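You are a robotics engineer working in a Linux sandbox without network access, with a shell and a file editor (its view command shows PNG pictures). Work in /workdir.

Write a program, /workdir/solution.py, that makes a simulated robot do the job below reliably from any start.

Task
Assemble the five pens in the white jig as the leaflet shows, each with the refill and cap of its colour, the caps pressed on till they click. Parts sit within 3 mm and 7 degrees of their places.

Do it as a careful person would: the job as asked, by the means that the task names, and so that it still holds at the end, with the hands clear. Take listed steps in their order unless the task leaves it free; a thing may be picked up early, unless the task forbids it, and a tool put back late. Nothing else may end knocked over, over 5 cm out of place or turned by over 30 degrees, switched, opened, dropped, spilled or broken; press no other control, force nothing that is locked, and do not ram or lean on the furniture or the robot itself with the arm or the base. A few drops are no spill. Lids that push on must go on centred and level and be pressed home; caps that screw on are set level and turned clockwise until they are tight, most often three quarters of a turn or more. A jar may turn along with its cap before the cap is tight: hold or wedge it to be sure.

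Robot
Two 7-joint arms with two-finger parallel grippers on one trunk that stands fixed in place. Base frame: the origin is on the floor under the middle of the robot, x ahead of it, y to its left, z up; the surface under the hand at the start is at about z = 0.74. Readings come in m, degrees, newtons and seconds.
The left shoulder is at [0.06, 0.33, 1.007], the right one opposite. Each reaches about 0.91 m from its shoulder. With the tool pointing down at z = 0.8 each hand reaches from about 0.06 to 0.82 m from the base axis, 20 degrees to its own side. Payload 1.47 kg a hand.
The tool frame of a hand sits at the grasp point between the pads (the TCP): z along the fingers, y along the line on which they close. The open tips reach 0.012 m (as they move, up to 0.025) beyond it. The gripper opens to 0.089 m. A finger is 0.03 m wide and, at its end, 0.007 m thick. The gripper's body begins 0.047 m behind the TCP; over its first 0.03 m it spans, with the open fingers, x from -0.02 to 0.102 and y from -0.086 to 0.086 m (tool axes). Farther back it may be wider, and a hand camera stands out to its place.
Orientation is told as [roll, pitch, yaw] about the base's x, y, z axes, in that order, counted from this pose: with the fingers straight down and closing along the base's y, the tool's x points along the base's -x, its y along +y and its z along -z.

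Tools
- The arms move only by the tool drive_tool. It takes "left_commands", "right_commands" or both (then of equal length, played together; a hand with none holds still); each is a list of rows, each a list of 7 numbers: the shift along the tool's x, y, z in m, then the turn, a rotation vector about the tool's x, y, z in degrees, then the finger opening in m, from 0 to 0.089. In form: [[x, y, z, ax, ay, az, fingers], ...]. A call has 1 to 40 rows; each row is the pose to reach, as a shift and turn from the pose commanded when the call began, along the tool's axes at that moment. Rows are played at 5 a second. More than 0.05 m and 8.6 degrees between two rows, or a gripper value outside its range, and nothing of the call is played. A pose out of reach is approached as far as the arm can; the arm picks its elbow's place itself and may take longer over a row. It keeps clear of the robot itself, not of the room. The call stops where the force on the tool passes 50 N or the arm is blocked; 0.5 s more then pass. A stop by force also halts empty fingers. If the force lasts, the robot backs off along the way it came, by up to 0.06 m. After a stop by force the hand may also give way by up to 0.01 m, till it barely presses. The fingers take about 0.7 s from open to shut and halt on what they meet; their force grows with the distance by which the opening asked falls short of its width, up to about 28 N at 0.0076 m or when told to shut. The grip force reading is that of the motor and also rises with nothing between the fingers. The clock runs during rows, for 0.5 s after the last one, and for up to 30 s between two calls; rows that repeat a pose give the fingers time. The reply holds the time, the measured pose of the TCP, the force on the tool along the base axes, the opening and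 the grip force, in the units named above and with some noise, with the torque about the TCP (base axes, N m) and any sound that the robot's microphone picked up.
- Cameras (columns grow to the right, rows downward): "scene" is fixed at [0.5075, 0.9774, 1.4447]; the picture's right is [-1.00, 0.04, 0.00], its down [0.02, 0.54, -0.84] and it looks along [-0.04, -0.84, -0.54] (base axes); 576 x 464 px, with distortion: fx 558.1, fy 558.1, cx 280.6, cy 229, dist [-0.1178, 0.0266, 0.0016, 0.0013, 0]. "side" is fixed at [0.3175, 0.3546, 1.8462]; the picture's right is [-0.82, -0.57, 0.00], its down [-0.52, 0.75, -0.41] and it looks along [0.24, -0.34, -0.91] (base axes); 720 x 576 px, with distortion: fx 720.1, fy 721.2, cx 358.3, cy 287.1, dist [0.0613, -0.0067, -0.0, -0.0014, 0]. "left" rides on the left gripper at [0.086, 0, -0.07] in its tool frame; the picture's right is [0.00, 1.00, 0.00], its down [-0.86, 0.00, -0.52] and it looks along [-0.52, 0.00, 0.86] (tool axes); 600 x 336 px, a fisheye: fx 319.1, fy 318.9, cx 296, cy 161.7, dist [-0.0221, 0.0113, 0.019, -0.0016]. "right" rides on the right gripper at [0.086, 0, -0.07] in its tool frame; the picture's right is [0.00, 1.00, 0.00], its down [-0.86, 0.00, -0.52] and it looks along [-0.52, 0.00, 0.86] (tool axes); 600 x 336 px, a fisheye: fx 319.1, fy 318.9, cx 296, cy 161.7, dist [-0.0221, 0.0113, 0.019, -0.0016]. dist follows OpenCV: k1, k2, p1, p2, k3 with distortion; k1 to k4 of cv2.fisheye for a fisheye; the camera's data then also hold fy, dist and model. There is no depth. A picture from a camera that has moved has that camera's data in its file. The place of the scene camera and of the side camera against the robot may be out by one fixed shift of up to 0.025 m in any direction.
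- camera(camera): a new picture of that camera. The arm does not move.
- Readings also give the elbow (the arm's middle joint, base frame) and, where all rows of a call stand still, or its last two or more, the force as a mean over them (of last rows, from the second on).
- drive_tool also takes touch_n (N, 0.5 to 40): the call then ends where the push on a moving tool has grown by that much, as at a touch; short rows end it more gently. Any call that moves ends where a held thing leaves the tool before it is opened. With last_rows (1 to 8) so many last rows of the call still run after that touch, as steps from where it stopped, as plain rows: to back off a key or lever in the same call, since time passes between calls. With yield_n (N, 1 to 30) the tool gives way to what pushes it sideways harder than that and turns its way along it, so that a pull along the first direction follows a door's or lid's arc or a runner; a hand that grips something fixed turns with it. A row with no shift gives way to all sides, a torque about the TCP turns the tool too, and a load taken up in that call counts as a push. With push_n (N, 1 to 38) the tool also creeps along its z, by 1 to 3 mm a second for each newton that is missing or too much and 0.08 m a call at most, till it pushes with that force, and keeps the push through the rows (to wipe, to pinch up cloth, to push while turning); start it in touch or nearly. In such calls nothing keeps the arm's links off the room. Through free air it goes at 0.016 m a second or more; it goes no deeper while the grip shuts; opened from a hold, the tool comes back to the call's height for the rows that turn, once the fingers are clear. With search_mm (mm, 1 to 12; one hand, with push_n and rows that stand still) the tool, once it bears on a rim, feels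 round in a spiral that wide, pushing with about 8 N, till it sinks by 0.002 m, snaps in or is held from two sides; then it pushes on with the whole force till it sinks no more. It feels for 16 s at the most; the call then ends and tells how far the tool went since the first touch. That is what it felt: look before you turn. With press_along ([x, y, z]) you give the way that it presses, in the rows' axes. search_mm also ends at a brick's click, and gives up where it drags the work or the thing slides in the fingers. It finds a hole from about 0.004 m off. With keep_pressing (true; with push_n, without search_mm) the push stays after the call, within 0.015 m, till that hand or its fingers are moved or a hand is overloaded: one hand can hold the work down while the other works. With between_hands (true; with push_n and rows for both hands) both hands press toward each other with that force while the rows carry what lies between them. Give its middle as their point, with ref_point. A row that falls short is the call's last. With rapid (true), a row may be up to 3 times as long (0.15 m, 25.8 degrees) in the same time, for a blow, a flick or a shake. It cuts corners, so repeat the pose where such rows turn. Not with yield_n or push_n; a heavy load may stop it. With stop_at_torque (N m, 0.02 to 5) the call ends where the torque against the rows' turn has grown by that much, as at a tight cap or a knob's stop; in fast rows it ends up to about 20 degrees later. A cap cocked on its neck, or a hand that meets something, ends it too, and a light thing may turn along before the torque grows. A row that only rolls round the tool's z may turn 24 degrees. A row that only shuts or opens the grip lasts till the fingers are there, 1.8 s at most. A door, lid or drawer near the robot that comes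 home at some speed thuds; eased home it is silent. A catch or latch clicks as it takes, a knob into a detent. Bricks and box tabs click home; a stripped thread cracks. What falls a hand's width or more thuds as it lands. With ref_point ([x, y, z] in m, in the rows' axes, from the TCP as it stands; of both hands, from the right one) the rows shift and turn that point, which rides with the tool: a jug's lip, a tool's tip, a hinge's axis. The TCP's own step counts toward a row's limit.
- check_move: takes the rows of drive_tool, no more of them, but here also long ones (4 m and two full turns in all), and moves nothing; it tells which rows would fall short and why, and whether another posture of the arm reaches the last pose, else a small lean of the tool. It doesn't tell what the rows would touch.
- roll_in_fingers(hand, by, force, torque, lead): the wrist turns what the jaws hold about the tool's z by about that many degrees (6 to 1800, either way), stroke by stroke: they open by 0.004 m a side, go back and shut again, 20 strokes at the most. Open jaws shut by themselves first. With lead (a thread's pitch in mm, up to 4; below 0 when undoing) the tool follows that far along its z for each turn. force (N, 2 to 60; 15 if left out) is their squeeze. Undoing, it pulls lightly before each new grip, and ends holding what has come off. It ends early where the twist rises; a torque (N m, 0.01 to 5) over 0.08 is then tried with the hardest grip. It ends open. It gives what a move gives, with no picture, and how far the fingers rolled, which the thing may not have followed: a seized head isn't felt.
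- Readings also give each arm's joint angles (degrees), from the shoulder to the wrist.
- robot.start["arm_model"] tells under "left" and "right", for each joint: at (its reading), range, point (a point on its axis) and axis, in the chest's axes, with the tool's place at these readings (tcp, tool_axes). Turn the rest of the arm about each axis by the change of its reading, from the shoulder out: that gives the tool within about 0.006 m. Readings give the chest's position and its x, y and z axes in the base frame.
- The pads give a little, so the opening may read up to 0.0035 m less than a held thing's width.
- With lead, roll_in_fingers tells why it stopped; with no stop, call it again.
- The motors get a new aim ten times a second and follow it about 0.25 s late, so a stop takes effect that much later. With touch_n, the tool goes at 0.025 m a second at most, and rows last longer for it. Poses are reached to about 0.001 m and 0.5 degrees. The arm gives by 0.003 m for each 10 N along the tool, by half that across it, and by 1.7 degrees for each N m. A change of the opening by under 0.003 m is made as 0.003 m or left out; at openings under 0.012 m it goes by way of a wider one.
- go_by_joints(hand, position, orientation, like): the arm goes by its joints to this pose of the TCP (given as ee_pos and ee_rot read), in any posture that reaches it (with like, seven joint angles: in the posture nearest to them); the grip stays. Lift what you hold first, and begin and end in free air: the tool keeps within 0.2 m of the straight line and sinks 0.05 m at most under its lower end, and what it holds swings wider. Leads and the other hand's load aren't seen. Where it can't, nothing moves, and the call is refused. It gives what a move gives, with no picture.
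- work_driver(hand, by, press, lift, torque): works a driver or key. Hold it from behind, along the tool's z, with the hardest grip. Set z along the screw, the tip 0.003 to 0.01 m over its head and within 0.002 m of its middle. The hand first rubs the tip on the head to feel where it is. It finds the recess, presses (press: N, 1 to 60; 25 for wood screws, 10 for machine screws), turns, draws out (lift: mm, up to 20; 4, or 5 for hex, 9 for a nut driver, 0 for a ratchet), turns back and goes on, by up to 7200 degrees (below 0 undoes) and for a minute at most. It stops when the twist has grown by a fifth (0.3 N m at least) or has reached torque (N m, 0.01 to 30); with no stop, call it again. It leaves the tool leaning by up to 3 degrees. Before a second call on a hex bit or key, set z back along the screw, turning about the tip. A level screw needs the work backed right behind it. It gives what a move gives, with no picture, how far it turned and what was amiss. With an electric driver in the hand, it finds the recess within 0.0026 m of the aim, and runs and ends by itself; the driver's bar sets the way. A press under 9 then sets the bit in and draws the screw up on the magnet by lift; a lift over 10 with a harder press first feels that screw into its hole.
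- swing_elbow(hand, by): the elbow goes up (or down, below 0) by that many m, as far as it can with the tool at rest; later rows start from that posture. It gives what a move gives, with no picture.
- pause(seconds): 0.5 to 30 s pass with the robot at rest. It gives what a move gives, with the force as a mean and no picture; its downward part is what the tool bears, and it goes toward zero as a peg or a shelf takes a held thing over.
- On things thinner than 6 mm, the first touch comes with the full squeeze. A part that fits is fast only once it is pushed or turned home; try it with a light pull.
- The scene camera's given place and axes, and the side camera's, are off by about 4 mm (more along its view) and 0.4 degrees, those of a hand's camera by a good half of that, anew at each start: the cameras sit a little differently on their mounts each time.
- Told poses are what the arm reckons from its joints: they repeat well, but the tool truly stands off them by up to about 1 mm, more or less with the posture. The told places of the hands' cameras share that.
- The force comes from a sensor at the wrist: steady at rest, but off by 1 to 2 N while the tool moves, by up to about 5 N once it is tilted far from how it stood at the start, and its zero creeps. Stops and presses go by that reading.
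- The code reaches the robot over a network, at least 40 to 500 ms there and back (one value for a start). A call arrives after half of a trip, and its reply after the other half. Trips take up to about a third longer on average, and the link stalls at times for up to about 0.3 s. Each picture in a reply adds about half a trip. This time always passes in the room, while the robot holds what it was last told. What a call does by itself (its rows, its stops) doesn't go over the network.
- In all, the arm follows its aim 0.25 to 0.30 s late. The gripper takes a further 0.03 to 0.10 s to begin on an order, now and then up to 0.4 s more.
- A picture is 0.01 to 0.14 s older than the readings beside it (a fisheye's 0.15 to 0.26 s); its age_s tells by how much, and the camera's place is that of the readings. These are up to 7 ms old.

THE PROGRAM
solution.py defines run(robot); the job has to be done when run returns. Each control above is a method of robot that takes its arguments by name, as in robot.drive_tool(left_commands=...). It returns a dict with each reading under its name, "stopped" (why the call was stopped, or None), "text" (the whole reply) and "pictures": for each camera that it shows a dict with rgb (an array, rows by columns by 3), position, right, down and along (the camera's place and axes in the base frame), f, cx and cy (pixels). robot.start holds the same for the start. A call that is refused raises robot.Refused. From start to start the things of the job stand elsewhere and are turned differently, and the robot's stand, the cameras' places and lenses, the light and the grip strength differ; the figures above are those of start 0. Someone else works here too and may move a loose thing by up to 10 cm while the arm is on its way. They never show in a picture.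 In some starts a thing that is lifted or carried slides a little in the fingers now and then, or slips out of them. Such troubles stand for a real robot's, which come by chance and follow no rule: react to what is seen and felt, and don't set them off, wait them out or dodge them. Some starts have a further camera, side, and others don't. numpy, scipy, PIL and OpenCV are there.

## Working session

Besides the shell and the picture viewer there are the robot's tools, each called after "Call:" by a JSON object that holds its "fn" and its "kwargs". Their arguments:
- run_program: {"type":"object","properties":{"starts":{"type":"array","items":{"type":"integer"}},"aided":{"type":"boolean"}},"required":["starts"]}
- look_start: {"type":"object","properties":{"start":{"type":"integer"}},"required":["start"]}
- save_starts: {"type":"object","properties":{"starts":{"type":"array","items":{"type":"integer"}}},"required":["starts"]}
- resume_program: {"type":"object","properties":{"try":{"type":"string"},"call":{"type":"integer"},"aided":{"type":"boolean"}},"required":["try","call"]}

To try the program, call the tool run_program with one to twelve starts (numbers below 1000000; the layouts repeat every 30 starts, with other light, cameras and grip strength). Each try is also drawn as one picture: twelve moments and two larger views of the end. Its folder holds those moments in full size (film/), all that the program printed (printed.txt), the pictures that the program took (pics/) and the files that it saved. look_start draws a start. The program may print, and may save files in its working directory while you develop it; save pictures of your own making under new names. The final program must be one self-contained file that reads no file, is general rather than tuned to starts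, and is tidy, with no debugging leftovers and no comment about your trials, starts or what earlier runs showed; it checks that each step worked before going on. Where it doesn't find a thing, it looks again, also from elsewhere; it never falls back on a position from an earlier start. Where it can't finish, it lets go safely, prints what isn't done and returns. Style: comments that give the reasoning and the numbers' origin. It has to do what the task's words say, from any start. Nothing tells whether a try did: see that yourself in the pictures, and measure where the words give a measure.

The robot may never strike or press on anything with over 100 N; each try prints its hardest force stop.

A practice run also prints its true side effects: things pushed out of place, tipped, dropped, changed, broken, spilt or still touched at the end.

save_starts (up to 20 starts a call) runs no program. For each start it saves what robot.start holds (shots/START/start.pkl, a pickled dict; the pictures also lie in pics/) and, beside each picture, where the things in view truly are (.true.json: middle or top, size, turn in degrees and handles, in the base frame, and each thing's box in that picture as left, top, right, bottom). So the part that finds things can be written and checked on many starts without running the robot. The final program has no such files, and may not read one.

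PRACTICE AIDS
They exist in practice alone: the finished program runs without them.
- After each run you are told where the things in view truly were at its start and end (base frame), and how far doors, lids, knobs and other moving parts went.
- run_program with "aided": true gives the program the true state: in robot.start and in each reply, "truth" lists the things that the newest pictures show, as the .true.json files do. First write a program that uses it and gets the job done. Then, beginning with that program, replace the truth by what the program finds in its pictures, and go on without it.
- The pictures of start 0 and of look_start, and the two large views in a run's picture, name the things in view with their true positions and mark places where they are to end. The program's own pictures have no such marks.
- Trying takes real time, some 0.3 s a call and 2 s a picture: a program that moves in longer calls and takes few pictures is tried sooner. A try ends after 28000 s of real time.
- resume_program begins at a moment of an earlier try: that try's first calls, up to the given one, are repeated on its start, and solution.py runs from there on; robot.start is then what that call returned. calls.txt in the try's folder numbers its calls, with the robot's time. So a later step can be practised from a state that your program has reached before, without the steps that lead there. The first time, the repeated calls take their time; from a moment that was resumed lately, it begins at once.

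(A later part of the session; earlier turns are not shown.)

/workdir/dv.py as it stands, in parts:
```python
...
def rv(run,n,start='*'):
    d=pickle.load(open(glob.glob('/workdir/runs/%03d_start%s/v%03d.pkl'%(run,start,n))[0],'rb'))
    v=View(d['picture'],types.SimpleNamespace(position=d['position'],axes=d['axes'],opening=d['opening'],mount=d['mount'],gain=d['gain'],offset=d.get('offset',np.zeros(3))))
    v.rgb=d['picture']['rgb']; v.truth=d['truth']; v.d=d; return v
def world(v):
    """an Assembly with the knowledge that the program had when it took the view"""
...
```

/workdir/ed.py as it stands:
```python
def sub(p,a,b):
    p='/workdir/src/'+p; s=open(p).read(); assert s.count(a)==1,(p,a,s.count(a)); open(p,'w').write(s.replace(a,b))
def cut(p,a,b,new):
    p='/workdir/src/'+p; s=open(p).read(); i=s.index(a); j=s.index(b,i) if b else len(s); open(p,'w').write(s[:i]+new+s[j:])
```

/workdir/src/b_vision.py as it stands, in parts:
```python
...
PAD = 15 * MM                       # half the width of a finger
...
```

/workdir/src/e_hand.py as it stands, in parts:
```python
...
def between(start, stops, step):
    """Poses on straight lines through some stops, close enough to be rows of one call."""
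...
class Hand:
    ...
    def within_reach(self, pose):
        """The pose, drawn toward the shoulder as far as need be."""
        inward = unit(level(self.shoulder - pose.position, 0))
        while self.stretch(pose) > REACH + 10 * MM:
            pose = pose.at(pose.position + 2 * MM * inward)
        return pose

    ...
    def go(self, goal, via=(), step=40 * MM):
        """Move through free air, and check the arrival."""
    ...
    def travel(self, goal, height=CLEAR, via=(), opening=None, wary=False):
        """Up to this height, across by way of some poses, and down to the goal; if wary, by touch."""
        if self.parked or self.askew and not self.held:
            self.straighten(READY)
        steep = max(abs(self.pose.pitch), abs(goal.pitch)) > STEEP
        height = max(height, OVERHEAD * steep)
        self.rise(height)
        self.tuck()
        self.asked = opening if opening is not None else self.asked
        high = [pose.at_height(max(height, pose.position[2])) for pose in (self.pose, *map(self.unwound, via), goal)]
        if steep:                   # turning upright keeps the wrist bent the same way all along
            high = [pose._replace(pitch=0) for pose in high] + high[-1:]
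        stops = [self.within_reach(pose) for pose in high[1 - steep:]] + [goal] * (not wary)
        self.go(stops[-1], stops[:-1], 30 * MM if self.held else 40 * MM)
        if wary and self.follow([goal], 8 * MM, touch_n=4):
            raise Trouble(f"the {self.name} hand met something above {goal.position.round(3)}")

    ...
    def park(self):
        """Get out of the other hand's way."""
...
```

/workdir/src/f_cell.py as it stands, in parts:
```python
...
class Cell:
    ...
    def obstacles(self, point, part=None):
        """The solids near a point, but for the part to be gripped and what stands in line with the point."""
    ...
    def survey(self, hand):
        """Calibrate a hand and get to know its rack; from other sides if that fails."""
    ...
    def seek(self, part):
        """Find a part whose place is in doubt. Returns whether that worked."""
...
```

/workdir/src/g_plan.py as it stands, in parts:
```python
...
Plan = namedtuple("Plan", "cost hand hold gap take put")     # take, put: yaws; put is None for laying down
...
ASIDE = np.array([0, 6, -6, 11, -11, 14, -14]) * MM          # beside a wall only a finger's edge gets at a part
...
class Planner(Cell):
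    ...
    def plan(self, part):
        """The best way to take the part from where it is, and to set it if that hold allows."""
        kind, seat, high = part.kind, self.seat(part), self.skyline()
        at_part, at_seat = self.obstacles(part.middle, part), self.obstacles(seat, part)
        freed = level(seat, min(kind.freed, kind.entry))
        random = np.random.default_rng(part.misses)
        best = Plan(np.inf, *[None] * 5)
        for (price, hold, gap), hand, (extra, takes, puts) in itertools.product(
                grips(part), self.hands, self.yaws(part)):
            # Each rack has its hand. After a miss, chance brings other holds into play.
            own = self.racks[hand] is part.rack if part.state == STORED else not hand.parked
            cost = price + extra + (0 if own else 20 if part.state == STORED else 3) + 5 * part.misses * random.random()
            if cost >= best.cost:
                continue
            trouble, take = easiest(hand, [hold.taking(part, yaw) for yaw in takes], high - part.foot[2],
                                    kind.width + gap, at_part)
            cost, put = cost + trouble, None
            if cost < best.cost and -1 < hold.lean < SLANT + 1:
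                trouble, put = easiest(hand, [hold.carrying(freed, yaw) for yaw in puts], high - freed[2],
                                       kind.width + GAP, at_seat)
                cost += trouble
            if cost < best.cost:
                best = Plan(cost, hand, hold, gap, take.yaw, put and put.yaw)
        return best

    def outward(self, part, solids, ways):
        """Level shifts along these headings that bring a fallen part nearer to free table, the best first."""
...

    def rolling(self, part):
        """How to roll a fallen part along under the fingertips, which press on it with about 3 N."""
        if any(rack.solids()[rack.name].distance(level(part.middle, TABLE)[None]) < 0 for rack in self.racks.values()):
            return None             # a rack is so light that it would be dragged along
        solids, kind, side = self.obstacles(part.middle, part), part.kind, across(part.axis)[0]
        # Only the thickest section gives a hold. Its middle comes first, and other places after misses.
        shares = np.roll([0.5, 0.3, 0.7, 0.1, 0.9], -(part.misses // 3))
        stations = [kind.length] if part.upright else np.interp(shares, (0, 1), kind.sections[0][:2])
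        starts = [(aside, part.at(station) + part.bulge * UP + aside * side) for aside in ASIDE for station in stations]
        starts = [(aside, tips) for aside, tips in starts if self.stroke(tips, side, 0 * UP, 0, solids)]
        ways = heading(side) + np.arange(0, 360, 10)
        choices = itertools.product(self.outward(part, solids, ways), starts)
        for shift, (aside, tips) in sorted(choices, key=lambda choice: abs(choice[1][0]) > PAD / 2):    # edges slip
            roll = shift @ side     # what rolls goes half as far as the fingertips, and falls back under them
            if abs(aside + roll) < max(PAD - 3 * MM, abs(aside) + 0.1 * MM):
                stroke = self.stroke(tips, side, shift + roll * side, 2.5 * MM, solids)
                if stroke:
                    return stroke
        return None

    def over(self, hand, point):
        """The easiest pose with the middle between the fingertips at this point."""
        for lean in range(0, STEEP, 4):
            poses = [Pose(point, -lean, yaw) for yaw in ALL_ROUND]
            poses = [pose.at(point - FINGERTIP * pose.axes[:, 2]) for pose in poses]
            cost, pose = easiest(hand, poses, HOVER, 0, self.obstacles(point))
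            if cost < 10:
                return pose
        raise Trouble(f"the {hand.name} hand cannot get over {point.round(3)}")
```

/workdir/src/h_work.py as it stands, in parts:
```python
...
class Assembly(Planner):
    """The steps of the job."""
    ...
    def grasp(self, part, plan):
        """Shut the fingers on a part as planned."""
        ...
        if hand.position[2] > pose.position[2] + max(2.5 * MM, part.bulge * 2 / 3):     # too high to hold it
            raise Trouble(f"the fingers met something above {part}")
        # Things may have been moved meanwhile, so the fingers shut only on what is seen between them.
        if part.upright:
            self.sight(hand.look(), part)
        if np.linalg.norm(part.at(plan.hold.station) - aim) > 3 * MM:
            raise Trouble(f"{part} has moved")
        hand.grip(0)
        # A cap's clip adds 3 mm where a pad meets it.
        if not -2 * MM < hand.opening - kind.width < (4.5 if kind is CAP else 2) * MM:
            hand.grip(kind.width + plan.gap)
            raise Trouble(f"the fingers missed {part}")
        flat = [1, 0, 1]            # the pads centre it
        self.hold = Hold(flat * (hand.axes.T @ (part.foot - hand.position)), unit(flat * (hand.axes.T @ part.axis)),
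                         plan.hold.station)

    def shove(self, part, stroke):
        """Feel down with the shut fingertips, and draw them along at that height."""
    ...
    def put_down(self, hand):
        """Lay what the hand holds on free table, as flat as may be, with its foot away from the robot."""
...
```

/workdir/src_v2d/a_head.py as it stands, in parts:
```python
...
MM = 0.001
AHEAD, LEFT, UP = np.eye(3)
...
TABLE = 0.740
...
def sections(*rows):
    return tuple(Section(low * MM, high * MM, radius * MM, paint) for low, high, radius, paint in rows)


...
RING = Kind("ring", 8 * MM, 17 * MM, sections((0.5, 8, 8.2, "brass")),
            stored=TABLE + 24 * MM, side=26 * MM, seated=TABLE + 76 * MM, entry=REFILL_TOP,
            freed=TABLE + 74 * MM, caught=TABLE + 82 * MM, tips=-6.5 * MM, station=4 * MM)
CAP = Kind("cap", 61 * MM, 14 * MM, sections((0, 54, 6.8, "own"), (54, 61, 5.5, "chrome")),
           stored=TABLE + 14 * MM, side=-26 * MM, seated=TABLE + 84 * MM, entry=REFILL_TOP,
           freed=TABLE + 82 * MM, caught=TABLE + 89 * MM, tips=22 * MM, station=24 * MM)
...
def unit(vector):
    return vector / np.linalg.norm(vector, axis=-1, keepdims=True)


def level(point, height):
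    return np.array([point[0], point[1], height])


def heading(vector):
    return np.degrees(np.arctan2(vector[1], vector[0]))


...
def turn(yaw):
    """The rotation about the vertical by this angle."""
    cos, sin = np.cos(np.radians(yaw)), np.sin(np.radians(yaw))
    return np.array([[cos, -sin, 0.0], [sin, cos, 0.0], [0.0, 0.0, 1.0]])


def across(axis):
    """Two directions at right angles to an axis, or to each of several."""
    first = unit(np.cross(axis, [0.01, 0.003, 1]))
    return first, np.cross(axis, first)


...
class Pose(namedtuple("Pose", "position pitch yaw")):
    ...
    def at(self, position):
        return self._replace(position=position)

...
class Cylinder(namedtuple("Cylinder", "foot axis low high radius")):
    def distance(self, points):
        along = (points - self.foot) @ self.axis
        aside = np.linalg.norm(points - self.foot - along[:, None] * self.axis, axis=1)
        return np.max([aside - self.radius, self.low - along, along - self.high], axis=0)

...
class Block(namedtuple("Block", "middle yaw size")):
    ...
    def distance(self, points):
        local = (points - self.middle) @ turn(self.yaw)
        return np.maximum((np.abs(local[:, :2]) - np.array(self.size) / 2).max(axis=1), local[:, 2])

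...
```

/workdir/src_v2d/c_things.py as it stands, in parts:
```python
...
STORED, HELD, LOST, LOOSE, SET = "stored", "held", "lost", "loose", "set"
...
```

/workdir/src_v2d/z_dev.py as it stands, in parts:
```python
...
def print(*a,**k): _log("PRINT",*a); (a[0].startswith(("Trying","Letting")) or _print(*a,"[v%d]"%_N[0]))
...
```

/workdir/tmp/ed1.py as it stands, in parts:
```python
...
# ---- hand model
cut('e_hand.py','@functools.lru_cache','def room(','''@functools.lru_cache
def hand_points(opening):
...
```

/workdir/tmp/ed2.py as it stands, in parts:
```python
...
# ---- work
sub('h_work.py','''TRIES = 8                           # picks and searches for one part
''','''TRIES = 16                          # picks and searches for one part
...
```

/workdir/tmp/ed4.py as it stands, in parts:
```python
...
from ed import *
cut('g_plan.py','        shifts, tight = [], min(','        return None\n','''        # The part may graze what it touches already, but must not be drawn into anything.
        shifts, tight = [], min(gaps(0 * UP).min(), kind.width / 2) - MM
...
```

```bash
cd /workdir && cp -r src src_v2e && cat ed.py && python3 - <<'E'
from ed import *
sub('e_hand.py','''        stops = [self.within_reach(pose) for pose in high[1 - steep:]] + [goal] * (not wary)
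        self.go(stops[-1], stops[:-1], 30 * MM if self.held else 40 * MM)
''','''        # Between two poses within reach the tool may lean to the side, and that reaches less far.
        step = 30 * MM if self.held else 40 * MM
        stops = [*map(self.within_reach, between(self.pose, high[1 - steep:], step - MM))] + [goal] * (not wary)
        self.go(stops[-1], stops[:-1], step)
''')
sub('g_plan.py','''        random = np.random.default_rng(part.misses)
        best = Plan(np.inf, *[None] * 5)
''','''        # After misses, chance brings other holds and the other hand into play.
        random = np.random.default_rng(part.misses)
        luck = dict(zip(self.hands, 2 * random.random(2)))
        best = Plan(np.inf, *[None] * 5)
''')
sub('g_plan.py','''            # Each rack has its hand. After a miss, chance brings other holds into play.
            own = self.racks[hand] is part.rack if part.state == STORED else not hand.parked
            cost = price + extra + (0 if own else 20 if part.state == STORED else 3) + 5 * part.misses * random.random()
''','''            change = 20 * (self.racks[hand] is not part.rack) if part.state == STORED else 3 * hand.parked
            cost = price + extra + change + part.misses * (luck[hand] + 5 * random.random())
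''')
cut('g_plan.py','    def rolling(self, part):','    def over(self','''    def rolling(self, part):
        """How to roll or drag a fallen part along under the fingertips, which press on it with about 3 N."""
        if any(rack.solids()[rack.name].distance(level(part.middle, TABLE)[None]) < 0 for rack in self.racks.values()):
            return None             # a rack is so light that it would be dragged along
        solids, kind = self.obstacles(part.middle, part), part.kind
        # Only the thickest section gives a hold. Its middle comes first, and other places after misses.
        shares = np.roll([0.5, 0.3, 0.7, 0.1, 0.9], -(part.misses // 3))
        stations, sides = np.interp(shares, (0, 1), kind.sections[0][:2]), across(part.axis)[:1]
        if part.upright:
            stations, sides = [kind.length], [turn(yaw)[:, 0] for yaw in range(0, 180, 15)]
        starts = [(aside, side, part.at(station) + part.bulge * UP + aside * side)
                  for aside, station, side in itertools.product(ASIDE, stations, sides)]
        starts = [(aside, side, tips) for aside, side, tips in starts if self.stroke(tips, side, 0 * UP, 0, solids)]
        ways = heading(sides[0]) + np.arange(0, 360, 10)
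        choices = itertools.product(self.outward(part, solids, ways), starts)
        # A finger's edge slips easily, so it is the last choice.
        for shift, (aside, side, tips) in sorted(choices, key=lambda choice: abs(choice[1][0]) > PAD / 2):
            # What rolls goes half as far as the fingertips, and falls back under them.
            roll = 0 if part.upright else shift @ side
            if abs(aside + roll) < max(PAD - 3 * MM, abs(aside) + 0.1 * MM):
                stroke = self.stroke(tips, side, shift + roll * side, 2.5 * MM, solids)
                if stroke:
                    return stroke
        return None

''')
E
cat > tmp/t41.py <<'E'
import sys; sys.path.insert(0,'/workdir')
from dv import *
def solve(c,p,verbose=True,steps=8):
    for k in range(steps):
        t=time.time(); p.misses=k+1; cost=c.plan(p).cost
        if verbose: print(k,np.round((p.middle-level(c.jig.middle,TABLE))*1000),'cost %.0f'%cost,'%.0fs'%(time.time()-t),flush=True)
        if cost<=(120 if p.misses%3 else 60): return k,cost
        for f in (c.pushing,c.rolling)[::1 if p.misses%2 else -1]:
            t=time.time(); r=f(p)
            if verbose: print('   ',f.__name__,r and (r[0].name,np.round((r[1].position-p.middle)*1000),round(r[1].yaw),np.round((r[2].position-r[1].position)*1000)),'%.0fs'%(time.time()-t),flush=True)
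            if r: break
        if r:
            d=r[2].position-r[1].position
            p.foot=p.foot+(d-3*MM*unit(d) if r[3]<0 else d if p.upright else d-0.5*(d@across(p.axis)[0])*across(p.axis)[0])
        elif cost<np.inf: return k,cost
    return None,cost
if __name__=='__main__':
    c=world(rv(30,94,'95')); p=[p for p in c.parts if p.kind is RING and p.pen==2][0]
    p.axis=UP; p.foot=np.array([0.5559,-0.1452,0.74]); p.state=LOOSE
    print(solve(c,p))
E
python3 tmp/t41.py
```

```text
def sub(p,a,b):
    p='/workdir/src/'+p; s=open(p).read(); assert s.count(a)==1,(p,a,s.count(a)); open(p,'w').write(s.replace(a,b))
def cut(p,a,b,new):
    p='/workdir/src/'+p; s=open(p).read(); i=s.index(a); j=s.index(b,i) if b else len(s); open(p,'w').write(s[:i]+new+s[j:])
0 [  18. -125.    4.] cost inf 19s
    pushing None 4s
    rolling ('right', array([ 4., -4., 29.]), -225, array([86., 49.,  0.])) 6s
1 [104. -76.   4.] cost 10 2s
(1, np.float64(9.955750233551221))
```

```bash
cd /workdir && grep -n -B4 "TROUBLE the fingers missed" runs/030_start83/log.txt | cut -c1-200 | grep -v "look\|^--" | head -40; grep -n "plan the barrel\|seek the barrel\|grasp the barrel" runs/030_start83/log.txt | cut -c1-210; grep -c . runs/030_start95/calls.txt; grep -n " 707\.\| 701\." runs/030_start95/calls.txt | cut -c1-100
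```

```text
203- 292.6      . dr 3 {} [0.5733, 0.0598, 0.9117] [0.0, 30.9, 39.0] F [0.8, 0.0, -1.5] op 0.0245 J [ -11   46   45   75   -3   83 -113]  
204- 295.7    drive dr 12 {'touch_n': 4} [0.5725, 0.0594, 0.8638] [0.0, 30.9, 39.0] F [0.9, 0.0, -1.6] op 0.0245 J [ -11   49   44   79   -4   77 -114]  
205- 297.2      . dr 1 {} [0.5726, 0.0594, 0.864] [0.0, 30.9, 39.0] F [1.0, 0.0, -1.6] op 0.0104 J [ -11   49   44   79   -4   77 -114]  
206- 298.3      . dr 1 {} [0.5726, 0.0595, 0.864] [0.0, 30.9, 39.0] F [0.9, 0.1, -1.7] op 0.0245 J [ -11   49   44   79   -4   77 -114]  
207: 298.3 TROUBLE the fingers missed the barrel of pen 3
261- 430.9      . dr 3 {} [0.5731, 0.06, 0.9118] [-0.5, 31.0, 38.8] F [1.0, -0.1, -1.5] op 0.0245 J [ -15   49   51   75   -7   82 -111]  
262- 434.1    drive dr 12 {'touch_n': 4} [0.5732, 0.0596, 0.8639] [0.3, 31.1, 39.2] F [1.0, 0.2, -1.8] op 0.0245 J [ -14   52   49   78   -9   78 -112]  
263- 435.2      . dr 1 {} [0.5733, 0.0596, 0.864] [0.3, 31.1, 39.2] F [1.1, 0.1, -1.8] op 0.01 J [ -14   52   49   78   -9   78 -112]  
264- 436.4      . dr 1 {} [0.5733, 0.0596, 0.864] [0.3, 31.1, 39.2] F [1.0, 0.3, -1.8] op 0.0245 J [ -14   52   49   78   -9   78 -112]  
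265: 436.4 TROUBLE the fingers missed the barrel of pen 3
406- 796.4      . dr 3 {} [0.5664, 0.0551, 0.9117] [-0.1, -30.9, -141.8] F [1.0, -0.1, -1.7] op 0.0236 J [ 32  39 -22  74  37  91  44]  
407- 799.4    drive dr 11 {'touch_n': 4} [0.5668, 0.0545, 0.8684] [-0.1, -30.9, -141.8] F [1.1, -0.1, -1.9] op 0.0236 J [ 33  42 -21  77  38  86  42]  
408- 800.7      . dr 1 {} [0.5668, 0.0548, 0.8685] [0.3, -31.2, -142.1] F [1.2, 0.3, -2.0] op 0.0104 J [ 32  42 -21  77  38  86  42]  
409- 802.3      . dr 1 {} [0.5668, 0.0548, 0.8685] [0.3, -31.2, -142.1] F [1.0, 0.1, -2.1] op 0.0245 J [ 32  42 -21  77  38  86  42]  
410: 802.3 TROUBLE the fingers missed the barrel of pen 3
443- 881.4      . dr 3 {} [0.5667, 0.0538, 0.9112] [0.4, 30.7, 38.9] F [0.8, -0.1, -1.6] op 0.0236 J [  22   38   -6   75   28   87 -130]  
444- 884.3    drive dr 11 {'touch_n': 4} [0.5671, 0.0539, 0.8685] [-0.1, 31.0, 38.1] F [1.1, 0.0, -1.7] op 0.0236 J [  22   40   -5   78   29   82 -133]  
445- 885.5      . dr 1 {} [0.5671, 0.0538, 0.8687] [-0.1, 31.0, 38.1] F [1.1, -0.1, -1.5] op 0.0104 J [  22   40   -5   78   29   82 -133]  
446- 886.6      . dr 1 {} [0.5671, 0.0538, 0.8687] [-0.1, 31.0, 38.1] F [1.1, 0.0, -1.8] op 0.0245 J [  22   40   -5   78   29   82 -133]  
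447: 886.6 TROUBLE the fingers missed the barrel of pen 3
55:  79.8 plan the barrel of pen 2 -> (0.03362, left, Hold(foot [ 0.   0.  72.8] lean -0.0 side 0.0 st 63), 0.01, -35, -45)  (0.0s)
65:  90.1 grasp the barrel of pen 2 -> None Hold(foot [-0.1  0.  72.9] lean 0.4 side -0.0 st 63) (0.6s)
79: 106.1 plan the barrel of pen 4 -> (0.07418, left, Hold(foot [ 0.   0.  72.8] lean -0.0 side 0.0 st 63), 0.01, -35, -55)  (0.0s)
90: 118.7 grasp the barrel of pen 4 -> None Hold(foot [-0.3 -0.  72.9] lean 0.4 side 0.0 st 63) (0.6s)
104: 134.8 plan the barrel of pen 5 -> (0.05208, left, Hold(foot [ 0.   0.  72.8] lean -0.0 side 0.0 st 63), 0.01, -30, -55)  (0.0s)
115: 147.6 grasp the barrel of pen 5 -> None Hold(foot [-0.5  0.  73. ] lean -0.2 side -0.0 st 63) (0.6s)
129: 164.3 plan the barrel of pen 1 -> (0.05091, left, Hold(foot [ 0.   0.  72.8] lean -0.0 side 0.0 st 63), 0.01, -30, -45)  (0.0s)
140: 177.3 grasp the barrel of pen 1 -> None Hold(foot [ 0.2 -0.  72.8] lean 0.1 side -0.0 st 63) (0.6s)
154: 192.9 plan the barrel of pen 3 -> (0.03291, left, Hold(foot [ 0.   0.  72.8] lean -0.0 side 0.0 st 63), 0.01, -30, -50)  (0.0s)
165: 205.0 grasp the barrel of pen 3 -> None Hold(foot [-0.3 -0.  73.3] lean -0.5 side 0.0 st 63) (0.6s)
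195: 264.2 seek the barrel of pen 3 -> True the barrel of pen 3[loose mid [0.5498 0.0413 0.8158] ax [0.4  0.32 0.86]]true-est [ 0.2 -0.3  0.2] tilt 31 yaw -118.0 (28.1s)
196: 264.2 plan the barrel of pen 3 -> (13.25, left, Hold(foot [ 0.   0.  98.8] lean -0.0 side 0.0 st 80), 0.01, -320.9, -50)  (0.1s)
254: 410.2 seek the barrel of pen 3 -> True the barrel of pen 3[loose mid [0.55   0.0413 0.8161] ax [0.4  0.32 0.86]]true-est [-0.  -0.3 -0.1] tilt 31 yaw -118.0 (52.7s)
255: 410.2 plan the barrel of pen 3 -> (13.26, left, Hold(foot [ 0.   0.  98.8] lean -0.0 side 0.0 st 80), 0.01, -321.2, -50)  (0.1s)
398: 774.6 seek the barrel of pen 3 -> True the barrel of pen 3[loose mid [0.5498 0.0414 0.8158] ax [0.4  0.32 0.86]]true-est [ 0.2 -0.4  0.2] tilt 31 yaw -118.0 (120.1s)
399: 774.6 plan the barrel of pen 3 -> (10.41, left, Hold(foot [10.   0.  98.8] lean -0.0 side 0.0 st 80), 0.01, -141.7, -75)  (0.1s)
435: 853.2 seek the barrel of pen 3 -> True the barrel of pen 3[loose mid [0.5501 0.0414 0.8158] ax [0.4  0.32 0.86]]true-est [-0.1 -0.4  0.2] tilt 31 yaw -119.0 (25.4s)
436: 853.2 plan the barrel of pen 3 -> (17.57, left, Hold(foot [-10.    0.   98.8] lean -0.0 side 0.0 st 80), 0.01, -321.6, -75)  (0.1s)
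596:1265.1 seek the barrel of pen 3 -> True the barrel of pen 3[loose mid [0.5514 0.042  0.8184] ax [-0.41 -0.32 -0.86]]true-est [-1.4 -1.  -2.4] tilt 31 yaw -119.0 (127.9s)
597:1265.1 plan the barrel of pen 3 -> (38.54, left, Hold(foot [49.4  0.  -3.7] lean 120.0 side 0.0 st 44), 0.01, -142.5, None)  (0.2s)
607:1291.8 grasp the barrel of pen 3 -> None Hold(foot [48.7 -0.  -3.8] lean 120.2 side 0.0 st 44) (0.1s)
635:1353.1 seek the barrel of pen 3 -> True the barrel of pen 3[loose mid [0.3741 0.0246 0.747 ] ax [1. 0. 0.]]true-est [-0.1 -0.6  0. ] tilt 90 yaw -90.0 (8.3s)
636:1353.1 plan the barrel of pen 3 -> (35.04, left, Hold(foot [-21.1   0.   26.7] lean -75.0 side 0.0 st 35), 0.01, -179.9, None)  (0.1s)
645:1376.6 grasp the barrel of pen 3 -> None Hold(foot [-20.5  -0.   27.4] lean -75.1 side 0.0 st 35) (0.1s)
674:1441.2 seek the barrel of pen 3 -> True the barrel of pen 3[loose mid [0.3772 0.0298 0.747 ] ax [-1.  0. -0.]]true-est [-0.2 -0.8 -0. ] tilt 90 yaw 90.0 (8.4s)
675:1441.2 plan the barrel of pen 3 -> (18.14, right, Hold(foot [35.6  0.  64.8] lean 45.0 side 0.0 st 64), 0.01, -180.2, 5)  (0.2s)
687:1480.8 grasp the barrel of pen 3 -> None Hold(foot [35.2 -0.  65.6] lean 44.9 side 0.0 st 64) (0.1s)
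2234
330:330 701.3 s drive_tool
331:331 701.5 s camera
333:333 707.8 s drive_tool
```

```bash
cd /workdir && python3 - <<'E'
from ed import *
sub('h_work.py','''        # A cap's clip adds 3 mm where a pad meets it.
        if not -2 * MM < hand.opening - kind.width < (4.5 if kind is CAP else 2) * MM:
''','''        # The pads may be on a thin section alone, and a cap's clip adds 3 mm where one of them meets it.
        least = min(2 * radius for low, high, radius, _ in kind.sections if low <= plan.hold.station <= high)
        if not least - 1.5 * MM < hand.opening < kind.width + (4.5 if kind is CAP else 2) * MM:
''')
E
cat > exp/e5.py <<'E'
def _w5(self):
    for hand in self.hands: hand.park()
    self.survey(self.right)
    for part in [p for p in self.parts if p.kind is RING][:2]:
        plan=self.plan(part); self.grasp(part,plan); plan.hand.held,part.state=part,HELD
        self.put_down(plan.hand)
        for k,(yaw,aside,way,d) in enumerate([(135,0,30,0.05),(0,6,180,0.05),(90,11,90,0.04),(45,-14,270,0.04),(20,-11,270,0.06)]):
            try:
                self.seek(part); m=part.middle
                side=turn(yaw)[:,0]; shift=d*turn(way)[:,0]
                s=self.stroke(part.top+aside*MM*side,side,shift,2.5*MM,self.obstacles(part.middle,part))
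                if not s: print('no stroke',k); continue
                self.shove(part,s); part.vain=[]; part.misses=0
                self.seek(part); print('drag',yaw,aside,np.round(shift*1000),'->',np.round((part.middle-m)*1000),part.axis.round(2))
            except Trouble as t: print('T',t)
        break
    return []
Assembly.work=_w5
E
./exp.sh e5
```

```text
(no output)
```

Call:
{"fn": "run_program", "kwargs": {"starts": [95,91]}}

```text
start 95: the program ran to its end; ended at 988 s after 419 calls; force stops 0; side effects: none; picture: runs/031_start95/film.png
truly, at the start (base frame, m): pen barrel middle [0.641, 0.195, 0.789], turned -102.0 degrees; pen refill middle [0.552, 0.159, 0.795], turned -102.0 degrees; centre ring middle [0.507, -0.191, 0.768], turned -91.0 degrees; pen barrel middle [0.523, 0.219, 0.789], turned -102.0 degrees; pen refill middle [0.67, 0.135, 0.795], turned -102.0 degrees; centre ring middle [0.547, -0.192, 0.768], turned -91.0 degrees; pen barrel middle [0.68, 0.187, 0.789], turned -102.0 degrees; pen refill middle [0.591, 0.151, 0.795], turned -102.0 degrees; centre ring middle [0.587, -0.193, 0.768], turned -91.0 degrees; pen barrel middle [0.562, 0.211, 0.789], turned -102.0 degrees; pen refill middle [0.512, 0.167, 0.795], turned -102.0 degrees; centre ring middle [0.627, -0.194, 0.768], turned -91.0 degrees; pen barrel middle [0.601, 0.203, 0.789], turned -102.0 degrees; pen refill middle [0.631, 0.143, 0.795], turned -102.0 degrees; centre ring middle [0.667, -0.194, 0.768], turned -91.0 degrees; pen cap middle [0.588, -0.245, 0.784], turned -91.0 degrees
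truly, at the end (base frame, m): pen barrel middle [0.641, 0.195, 0.789], turned -102.0 degrees; pen refill middle [0.552, 0.159, 0.795], turned -102.0 degrees; centre ring middle [0.379, -0.017, 0.744], turned -52.0 degrees; pen barrel middle [0.523, 0.219, 0.789], turned -102.0 degrees; pen refill middle [0.67, 0.135, 0.795], turned -102.0 degrees; centre ring middle [0.547, -0.192, 0.768], turned -91.0 degrees; pen barrel middle [0.68, 0.187, 0.789], turned -102.0 degrees; pen refill middle [0.591, 0.151, 0.795], turned -102.0 degrees; centre ring middle [0.587, -0.193, 0.768], turned -91.0 degrees; pen barrel middle [0.562, 0.211, 0.789], turned -102.0 degrees; pen refill middle [0.512, 0.167, 0.795], turned -102.0 degrees; centre ring middle [0.627, -0.194, 0.768], turned -91.0 degrees; pen barrel middle [0.601, 0.203, 0.789], turned -102.0 degrees; pen refill middle [0.631, 0.143, 0.795], turned -102.0 degrees; centre ring middle [0.667, -0.194, 0.768], turned -91.0 degrees; pen cap middle [0.588, -0.245, 0.784], turned -91.0 degrees
drag 135 0 [43. 25.  0.] -> [2. 2. 0.] [-0.  0.  1.] [v27]
T the fingers met something near the ring of pen 1 [v47]
T the fingers met something near the ring of pen 1 [v75]
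T the fingers met something near the ring of pen 1 [v107]
T the fingers met something near the ring of pen 1 [v147]
All five pens are assembled. [v147]

start 91: the program ran to its end; ended at 1316 s after 561 calls; force stops 0; side effects: none; picture: runs/031_start91/film.png
truly, at the start (base frame, m): pen barrel middle [0.633, 0.294, 0.789], turned -88.0 degrees; pen refill middle [0.555, 0.238, 0.795], turned -88.0 degrees; centre ring middle [0.567, -0.097, 0.768], turned -90.0 degrees; pen barrel middle [0.513, 0.29, 0.789], turned -88.0 degrees; pen refill middle [0.675, 0.242, 0.795], turned -88.0 degrees; centre ring middle [0.607, -0.097, 0.768], turned -90.0 degrees; pen barrel middle [0.673, 0.295, 0.789], turned -88.0 degrees; pen refill middle [0.595, 0.239, 0.795], turned -88.0 degrees; centre ring middle [0.647, -0.097, 0.768], turned -90.0 degrees; pen barrel middle [0.553, 0.291, 0.789], turned -88.0 degrees; pen refill middle [0.515, 0.237, 0.795], turned -88.0 degrees; centre ring middle [0.687, -0.097, 0.768], turned -90.0 degrees; pen barrel middle [0.593, 0.292, 0.789], turned -88.0 degrees; pen refill middle [0.636, 0.241, 0.795], turned -88.0 degrees; centre ring middle [0.727, -0.096, 0.768], turned -90.0 degrees; pen cap middle [0.649, -0.149, 0.784], turned -90.0 degrees
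truly, at the end (base frame, m): pen barrel middle [0.633, 0.294, 0.789], turned -88.0 degrees; pen refill middle [0.555, 0.238, 0.795], turned -88.0 degrees; centre ring middle [0.484, 0.042, 0.748], turned -9.0 degrees; pen barrel middle [0.513, 0.29, 0.789], turned -88.0 degrees; pen refill middle [0.675, 0.242, 0.795], turned -88.0 degrees; centre ring middle [0.607, -0.097, 0.768], turned -90.0 degrees; pen barrel middle [0.673, 0.295, 0.789], turned -88.0 degrees; pen refill middle [0.595, 0.239, 0.795], turned -88.0 degrees; centre ring middle [0.647, -0.097, 0.768], turned -90.0 degrees; pen barrel middle [0.553, 0.291, 0.789], turned -88.0 degrees; pen refill middle [0.515, 0.237, 0.795], turned -88.0 degrees; centre ring middle [0.687, -0.097, 0.768], turned -90.0 degrees; pen barrel middle [0.593, 0.292, 0.789], turned -88.0 degrees; pen refill middle [0.636, 0.241, 0.795], turned -88.0 degrees; centre ring middle [0.727, -0.096, 0.768], turned -90.0 degrees; pen cap middle [0.649, -0.149, 0.784], turned -90.0 degrees
drag 135 0 [43. 25.  0.] -> [ 4. -0.  0.] [-0.02 -0.02  1.  ] [v39]
T the fingers met something near the ring of pen 1 [v95]
T the fingers met something near the ring of pen 1 [v115]
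drag 45 -14 [ -0. -40.   0.] -> [  1. -12.  -0.] [-0.11  0.09  0.99] [v171]
drag 20 -11 [ -0. -60.   0.] -> [  2. -26.  -2.] [-0.25 -0.97  0.01] [v195]
All five pens are assembled. [v195]
```

```bash
cd /workdir && for s in 95 91; do grep -B7 -A1 "shove\|TROUBLE the fingers met" runs/031_start$s/log.txt | grep -v "^--\|look\|strays" | sed 's/J \[.*\]  */ /' | cut -c1-230 | head -42; echo; done
```

```text
 106.8 seek the ring of pen 1 -> True the ring of pen 1[loose mid [ 0.3773 -0.019   0.744 ] ax [ 0. -0.  1.]] (3.7s)
 111.3      . dr 10 {} [0.3773, -0.0202, 0.9355] [-0.2, 0.2, 24.3] F [-0.3, 0.4, 0.0] op 0.0888  
 114.4      . dr 12 {} [0.3772, -0.0188, 0.9341] [0.1, 0.3, -44.7] F [-0.2, 0.5, -0.1] op 0.0  
 120.9    drive dr 20 {'touch_n': 4} [0.3774, -0.0195, 0.7982] [0.0, 0.1, -45.0] F [-0.1, 0.5, 0.0] op 0.0  
 124.6    drive dr 17 {'touch_n': 3} [0.3777, -0.0193, 0.7726] [0.0, 0.0, -45.0] F [-0.4, 0.3, 0.5] op 0.0  stopped in row 15 (right hand): the force on the tool changed by as mu 
 125.9    drive dr 13 {'touch_n': 10} [0.3798, -0.0171, 0.7726] [0.2, 0.0, -45.0] F [-0.7, 0.3, 0.7] op 0.0  stopped in row 3 (right hand): the force on the tool changed by as muc 
 125.9 shove the ring of pen 1 -> None  (0.0s)
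 129.0      . dr 12 {} [0.3803, -0.0164, 0.9325] [-0.2, -0.1, -45.0] F [-0.4, 0.5, -0.3] op 0.0  
 281.5 seek the ring of pen 1 -> True the ring of pen 1[loose mid [0.6765 0.1873 0.8204] ax [ 0.05  1.   -0.03]] (23.7s)
 288.5      . dr 6 {} [0.5207, 0.2173, 0.9355] [-0.4, 0.0, -34.0] F [0.3, 0.2, -0.7] op 0.0888  
 293.6      . dr 22 {} [0.683, 0.1909, 0.935] [-0.2, 0.3, -179.9] F [0.2, 0.5, -0.3] op 0.0  
 297.3    drive dr 11 {'touch_n': 4} [0.6822, 0.1911, 0.87] [0.3, 0.1, -179.8] F [0.3, 0.6, -0.1] op 0.0  
 300.0    drive dr 17 {'touch_n': 3} [0.6826, 0.1919, 0.8562] [-0.4, -0.3, -179.8] F [0.2, 0.2, 0.0] op 0.0  stopped in row 10 (left hand): the force on the tool changed by as muc 
 300.0 TROUBLE the fingers met something near the ring of pen 1
 300.0 
 478.1 seek the ring of pen 1 -> True the ring of pen 1[loose mid [0.639  0.1956 0.8199] ax [-0.71 -0.7  -0.08]] (32.2s)
 484.8      . dr 6 {} [0.5211, 0.2179, 0.936] [-0.2, 0.1, -33.6] F [0.3, 1.1, -0.2] op 0.0888  
 487.4      . dr 10 {} [0.636, 0.2031, 0.9346] [0.2, 0.2, -89.9] F [0.3, 1.1, -0.3] op 0.0  
 491.1    drive dr 11 {'touch_n': 4} [0.636, 0.2047, 0.8695] [-0.2, 0.1, -89.9] F [0.3, 0.8, 0.0] op 0.0  
 493.6    drive dr 17 {'touch_n': 3} [0.6363, 0.2044, 0.8562] [-0.2, 0.1, -89.9] F [0.1, 1.0, 0.4] op 0.0  stopped in row 9 (left hand): the force on the tool changed by as much 
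 493.6 TROUBLE the fingers met something near the ring of pen 1
 493.6 
 693.3 seek the ring of pen 1 -> True the ring of pen 1[loose mid [0.6783 0.1864 0.8194] ax [0.55 0.83 0.1 ]] (36.9s)
 699.9      . dr 6 {} [0.5197, 0.2177, 0.935] [0.1, -0.1, -33.7] F [0.4, 0.9, 0.0] op 0.0888  
 703.8      . dr 16 {} [0.671, 0.1795, 0.9343] [-0.2, -0.2, -135.0] F [0.4, 0.8, 0.0] op 0.0  
 707.4    drive dr 11 {'touch_n': 4} [0.6703, 0.1791, 0.8698] [0.3, 0.0, -134.9] F [0.5, 0.7, -0.1] op 0.0  
 710.1    drive dr 17 {'touch_n': 3} [0.6712, 0.1799, 0.8564] [-0.1, -0.1, -134.9] F [0.3, 0.8, 0.7] op 0.0  stopped in row 10 (left hand): the force on the tool changed by as muc 
 710.1 TROUBLE the fingers met something near the ring of pen 1
 710.1 
 962.9 seek the ring of pen 1 -> True the ring of pen 1[loose mid [0.6379 0.1952 0.8204] ax [0.19 0.98 0.01]] (48.0s)
 969.8      . dr 6 {} [0.5209, 0.2173, 0.9347] [0.0, -0.3, 56.5] F [1.3, 1.1, 0.1] op 0.0888  
 974.9      . dr 22 {} [0.6284, 0.1952, 0.9346] [0.1, -0.2, -160.0] F [1.0, 0.9, 0.4] op 0.0  
 978.5    drive dr 11 {'touch_n': 4} [0.6283, 0.1958, 0.8707] [0.1, -0.2, -160.1] F [1.2, 0.8, 0.6] op 0.0  
 981.0    drive dr 17 {'touch_n': 3} [0.6286, 0.1955, 0.8564] [-0.3, 0.2, -160.1] F [0.9, 0.7, 0.7] op 0.0  stopped in row 9 (left hand): the force on the tool changed by as much 
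 981.0 TROUBLE the fingers met something near the ring of pen 1
 981.0 

 139.5 seek the ring of pen 1 -> True the ring of pen 1[loose mid [0.4771 0.0822 0.7404] ax [-0.02  0.03  1.  ]] (10.1s)
 145.0      . dr 10 {} [0.4775, 0.0818, 0.935] [0.1, -0.4, 39.3] F [0.1, 0.0, 0.1] op 0.0889  
 150.4      . dr 24 {} [0.4771, 0.0818, 0.9354] [0.2, -0.4, -157.0] F [0.2, -0.3, 0.0] op 0.0  
 154.4      . dr 17 {} [0.4769, 0.0825, 0.9345] [0.0, -0.1, -44.8] F [0.2, -0.1, 0.3] op 0.0  
 161.0    drive dr 20 {'touch_n': 4} [0.4767, 0.083, 0.7941] [0.0, -0.1, -44.9] F [0.0, -0.1, 0.2] op 0.0  
 164.3    drive dr 17 {'touch_n': 3} [0.4772, 0.0828, 0.7727] [0.3, 0.3, -44.9] F [0.0, -0.3, 0.4] op 0.0  stopped in row 14 (left hand): the force on the tool changed by as muc 
 165.7    drive dr 14 {'touch_n': 10} [0.4808, 0.0836, 0.7725] [0.0, -0.1, -45.3] F [0.2, 0.5, 3.2] op 0.0  stopped in row 4 (left hand): the force on the tool changed by as much 
 165.7 shove the ring of pen 1 -> None  (0.0s)
 168.7      . dr 12 {} [0.4807, 0.0844, 0.9325] [0.0, 0.0, -45.4] F [-0.1, -0.2, 0.2] op 0.0  
 631.3 seek the ring of pen 1 -> True the ring of pen 1[loose mid [0.6763 0.2974 0.82  ] ax [ 0.16 -0.99  0.05]] (63.3s)
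 638.0      . dr 6 {} [0.5097, 0.2891, 0.9349] [-0.2, 0.1, 64.9] F [-0.3, -0.1, 0.3] op 0.0889  
 642.2      . dr 18 {} [0.6833, 0.2935, 0.9343] [-0.1, -0.3, 179.7] F [-0.1, -0.2, 0.2] op 0.0  
 645.9    drive dr 11 {'touch_n': 4} [0.683, 0.2933, 0.8707] [-0.2, 0.1, -179.8] F [0.0, -0.1, 0.2] op 0.0  
 648.5    drive dr 17 {'touch_n': 3} [0.6838, 0.2927, 0.8569] [0.3, 0.2, -179.8] F [-0.1, 0.0, 1.0] op 0.0  stopped in row 10 (left hand): the force on the tool changed by as muc 
 648.5 TROUBLE the fingers met something near the ring of pen 1
 648.5 
 761.1 seek the ring of pen 1 -> True the ring of pen 1[loose mid [0.6343 0.2956 0.8226] ax [-0.04  1.    0.08]] (24.2s)
 767.8      . dr 6 {} [0.508, 0.2893, 0.9352] [0.1, 0.3, -25.5] F [0.1, -0.3, -0.1] op 0.0889  
 770.6      . dr 11 {} [0.6347, 0.311, 0.9355] [-0.1, -0.2, -89.7] F [0.0, 0.0, -0.1] op 0.0  
 774.1    drive dr 10 {'touch_n': 4} [0.634, 0.3106, 0.872] [-0.1, -0.3, -90.2] F [0.1, -0.2, 0.2] op 0.0  
 776.9    drive dr 17 {'touch_n': 3} [0.6343, 0.3105, 0.8568] [0.4, 0.3, -90.2] F [0.0, 0.0, 0.9] op 0.0  stopped in row 11 (left hand): the force on the tool changed by as muc 
 776.9 TROUBLE the fingers met something near the ring of pen 1
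 776.9 
1034.2 seek the ring of pen 1 -> True the ring of pen 1[loose mid [0.4814 0.0817 0.7403] ax [-0.09  0.06  0.99]] (51.9s)
1039.8      . dr 10 {} [0.4833, 0.0822, 0.9352] [-0.2, 0.2, 39.8] F [-0.1, -0.5, -0.1] op 0.0889  
1045.2      . dr 24 {} [0.4725, 0.0729, 0.9347] [-0.1, -0.3, -157.1] F [0.0, -0.5, -0.1] op 0.0  
1046.8      . dr 5 {} [0.4714, 0.0727, 0.9347] [0.1, 0.2, -135.1] F [0.0, -0.3, 0.0] op 0.0  
1053.4    drive dr 20 {'touch_n': 4} [0.4708, 0.0724, 0.7944] [0.1, 0.2, -135.1] F [0.1, -0.3, -0.1] op 0.0  
1056.7    drive dr 17 {'touch_n': 3} [0.4716, 0.0715, 0.7729] [-0.2, -0.2, -135.1] F [-0.2, -0.2, 0.6] op 0.0  stopped in row 13 (left hand): the force on the tool changed by as muc 
1058.4    drive dr 12 {'touch_n': 10} [0.4713, 0.0599, 0.7726] [0.1, 0.0, -134.9] F [-0.3, 0.1, 3.3] op 0.0  stopped in row 6 (left hand): the force on the tool changed by as much 
1058.4 shove the ring of pen 1 -> None  (0.0s)
1061.4      . dr 12 {} [0.4701, 0.0598, 0.9322] [0.1, 0.1, -134.9] F [0.1, -0.2, -0.3] op 0.0  
1226.6 seek the ring of pen 1 -> True the ring of pen 1[loose mid [0.4823 0.0686 0.7463] ax [-0.02  0.03  1.  ]] (12.6s)
1230.5      . dr 8 {} [0.5978, -0.0834, 0.9349] [0.0, 0.1, 94.7] F [0.1, -0.5, 0.2] op 0.0889  
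1235.9      . dr 24 {} [0.5271, 0.0003, 0.9352] [0.1, -0.1, -104.3] F [-0.1, -0.6, 0.2] op 0.0  
1240.3      . dr 19 {} [0.4715, 0.065, 0.9357] [0.1, -0.1, 19.9] F [-0.1, -0.4, 0.1] op 0.0  
1246.7    drive dr 19 {'touch_n': 4} [0.4712, 0.0649, 0.799] [0.1, -0.1, 19.9] F [0.2, -0.5, 0.0] op 0.0  
1250.3    drive dr 16 {'touch_n': 3} [0.4716, 0.0645, 0.7732] [0.1, -0.1, 19.9] F [0.1, -0.2, -0.1] op 0.0  stopped in row 15 (right hand): the force on the tool changed by as mu 
1254.1    drive dr 16 {'touch_n': 10} [0.472, 0.0051, 0.7709] [-0.2, 0.2, 19.9] F [0.1, -0.2, 0.1] op 0.0  
1254.1 shove the ring of pen 1 -> None  (0.0s)
1257.1      . dr 12 {} [0.4727, 0.0045, 0.935] [-0.1, 0.2, 19.9] F [0.1, -0.6, 0.0] op 0.0  
```

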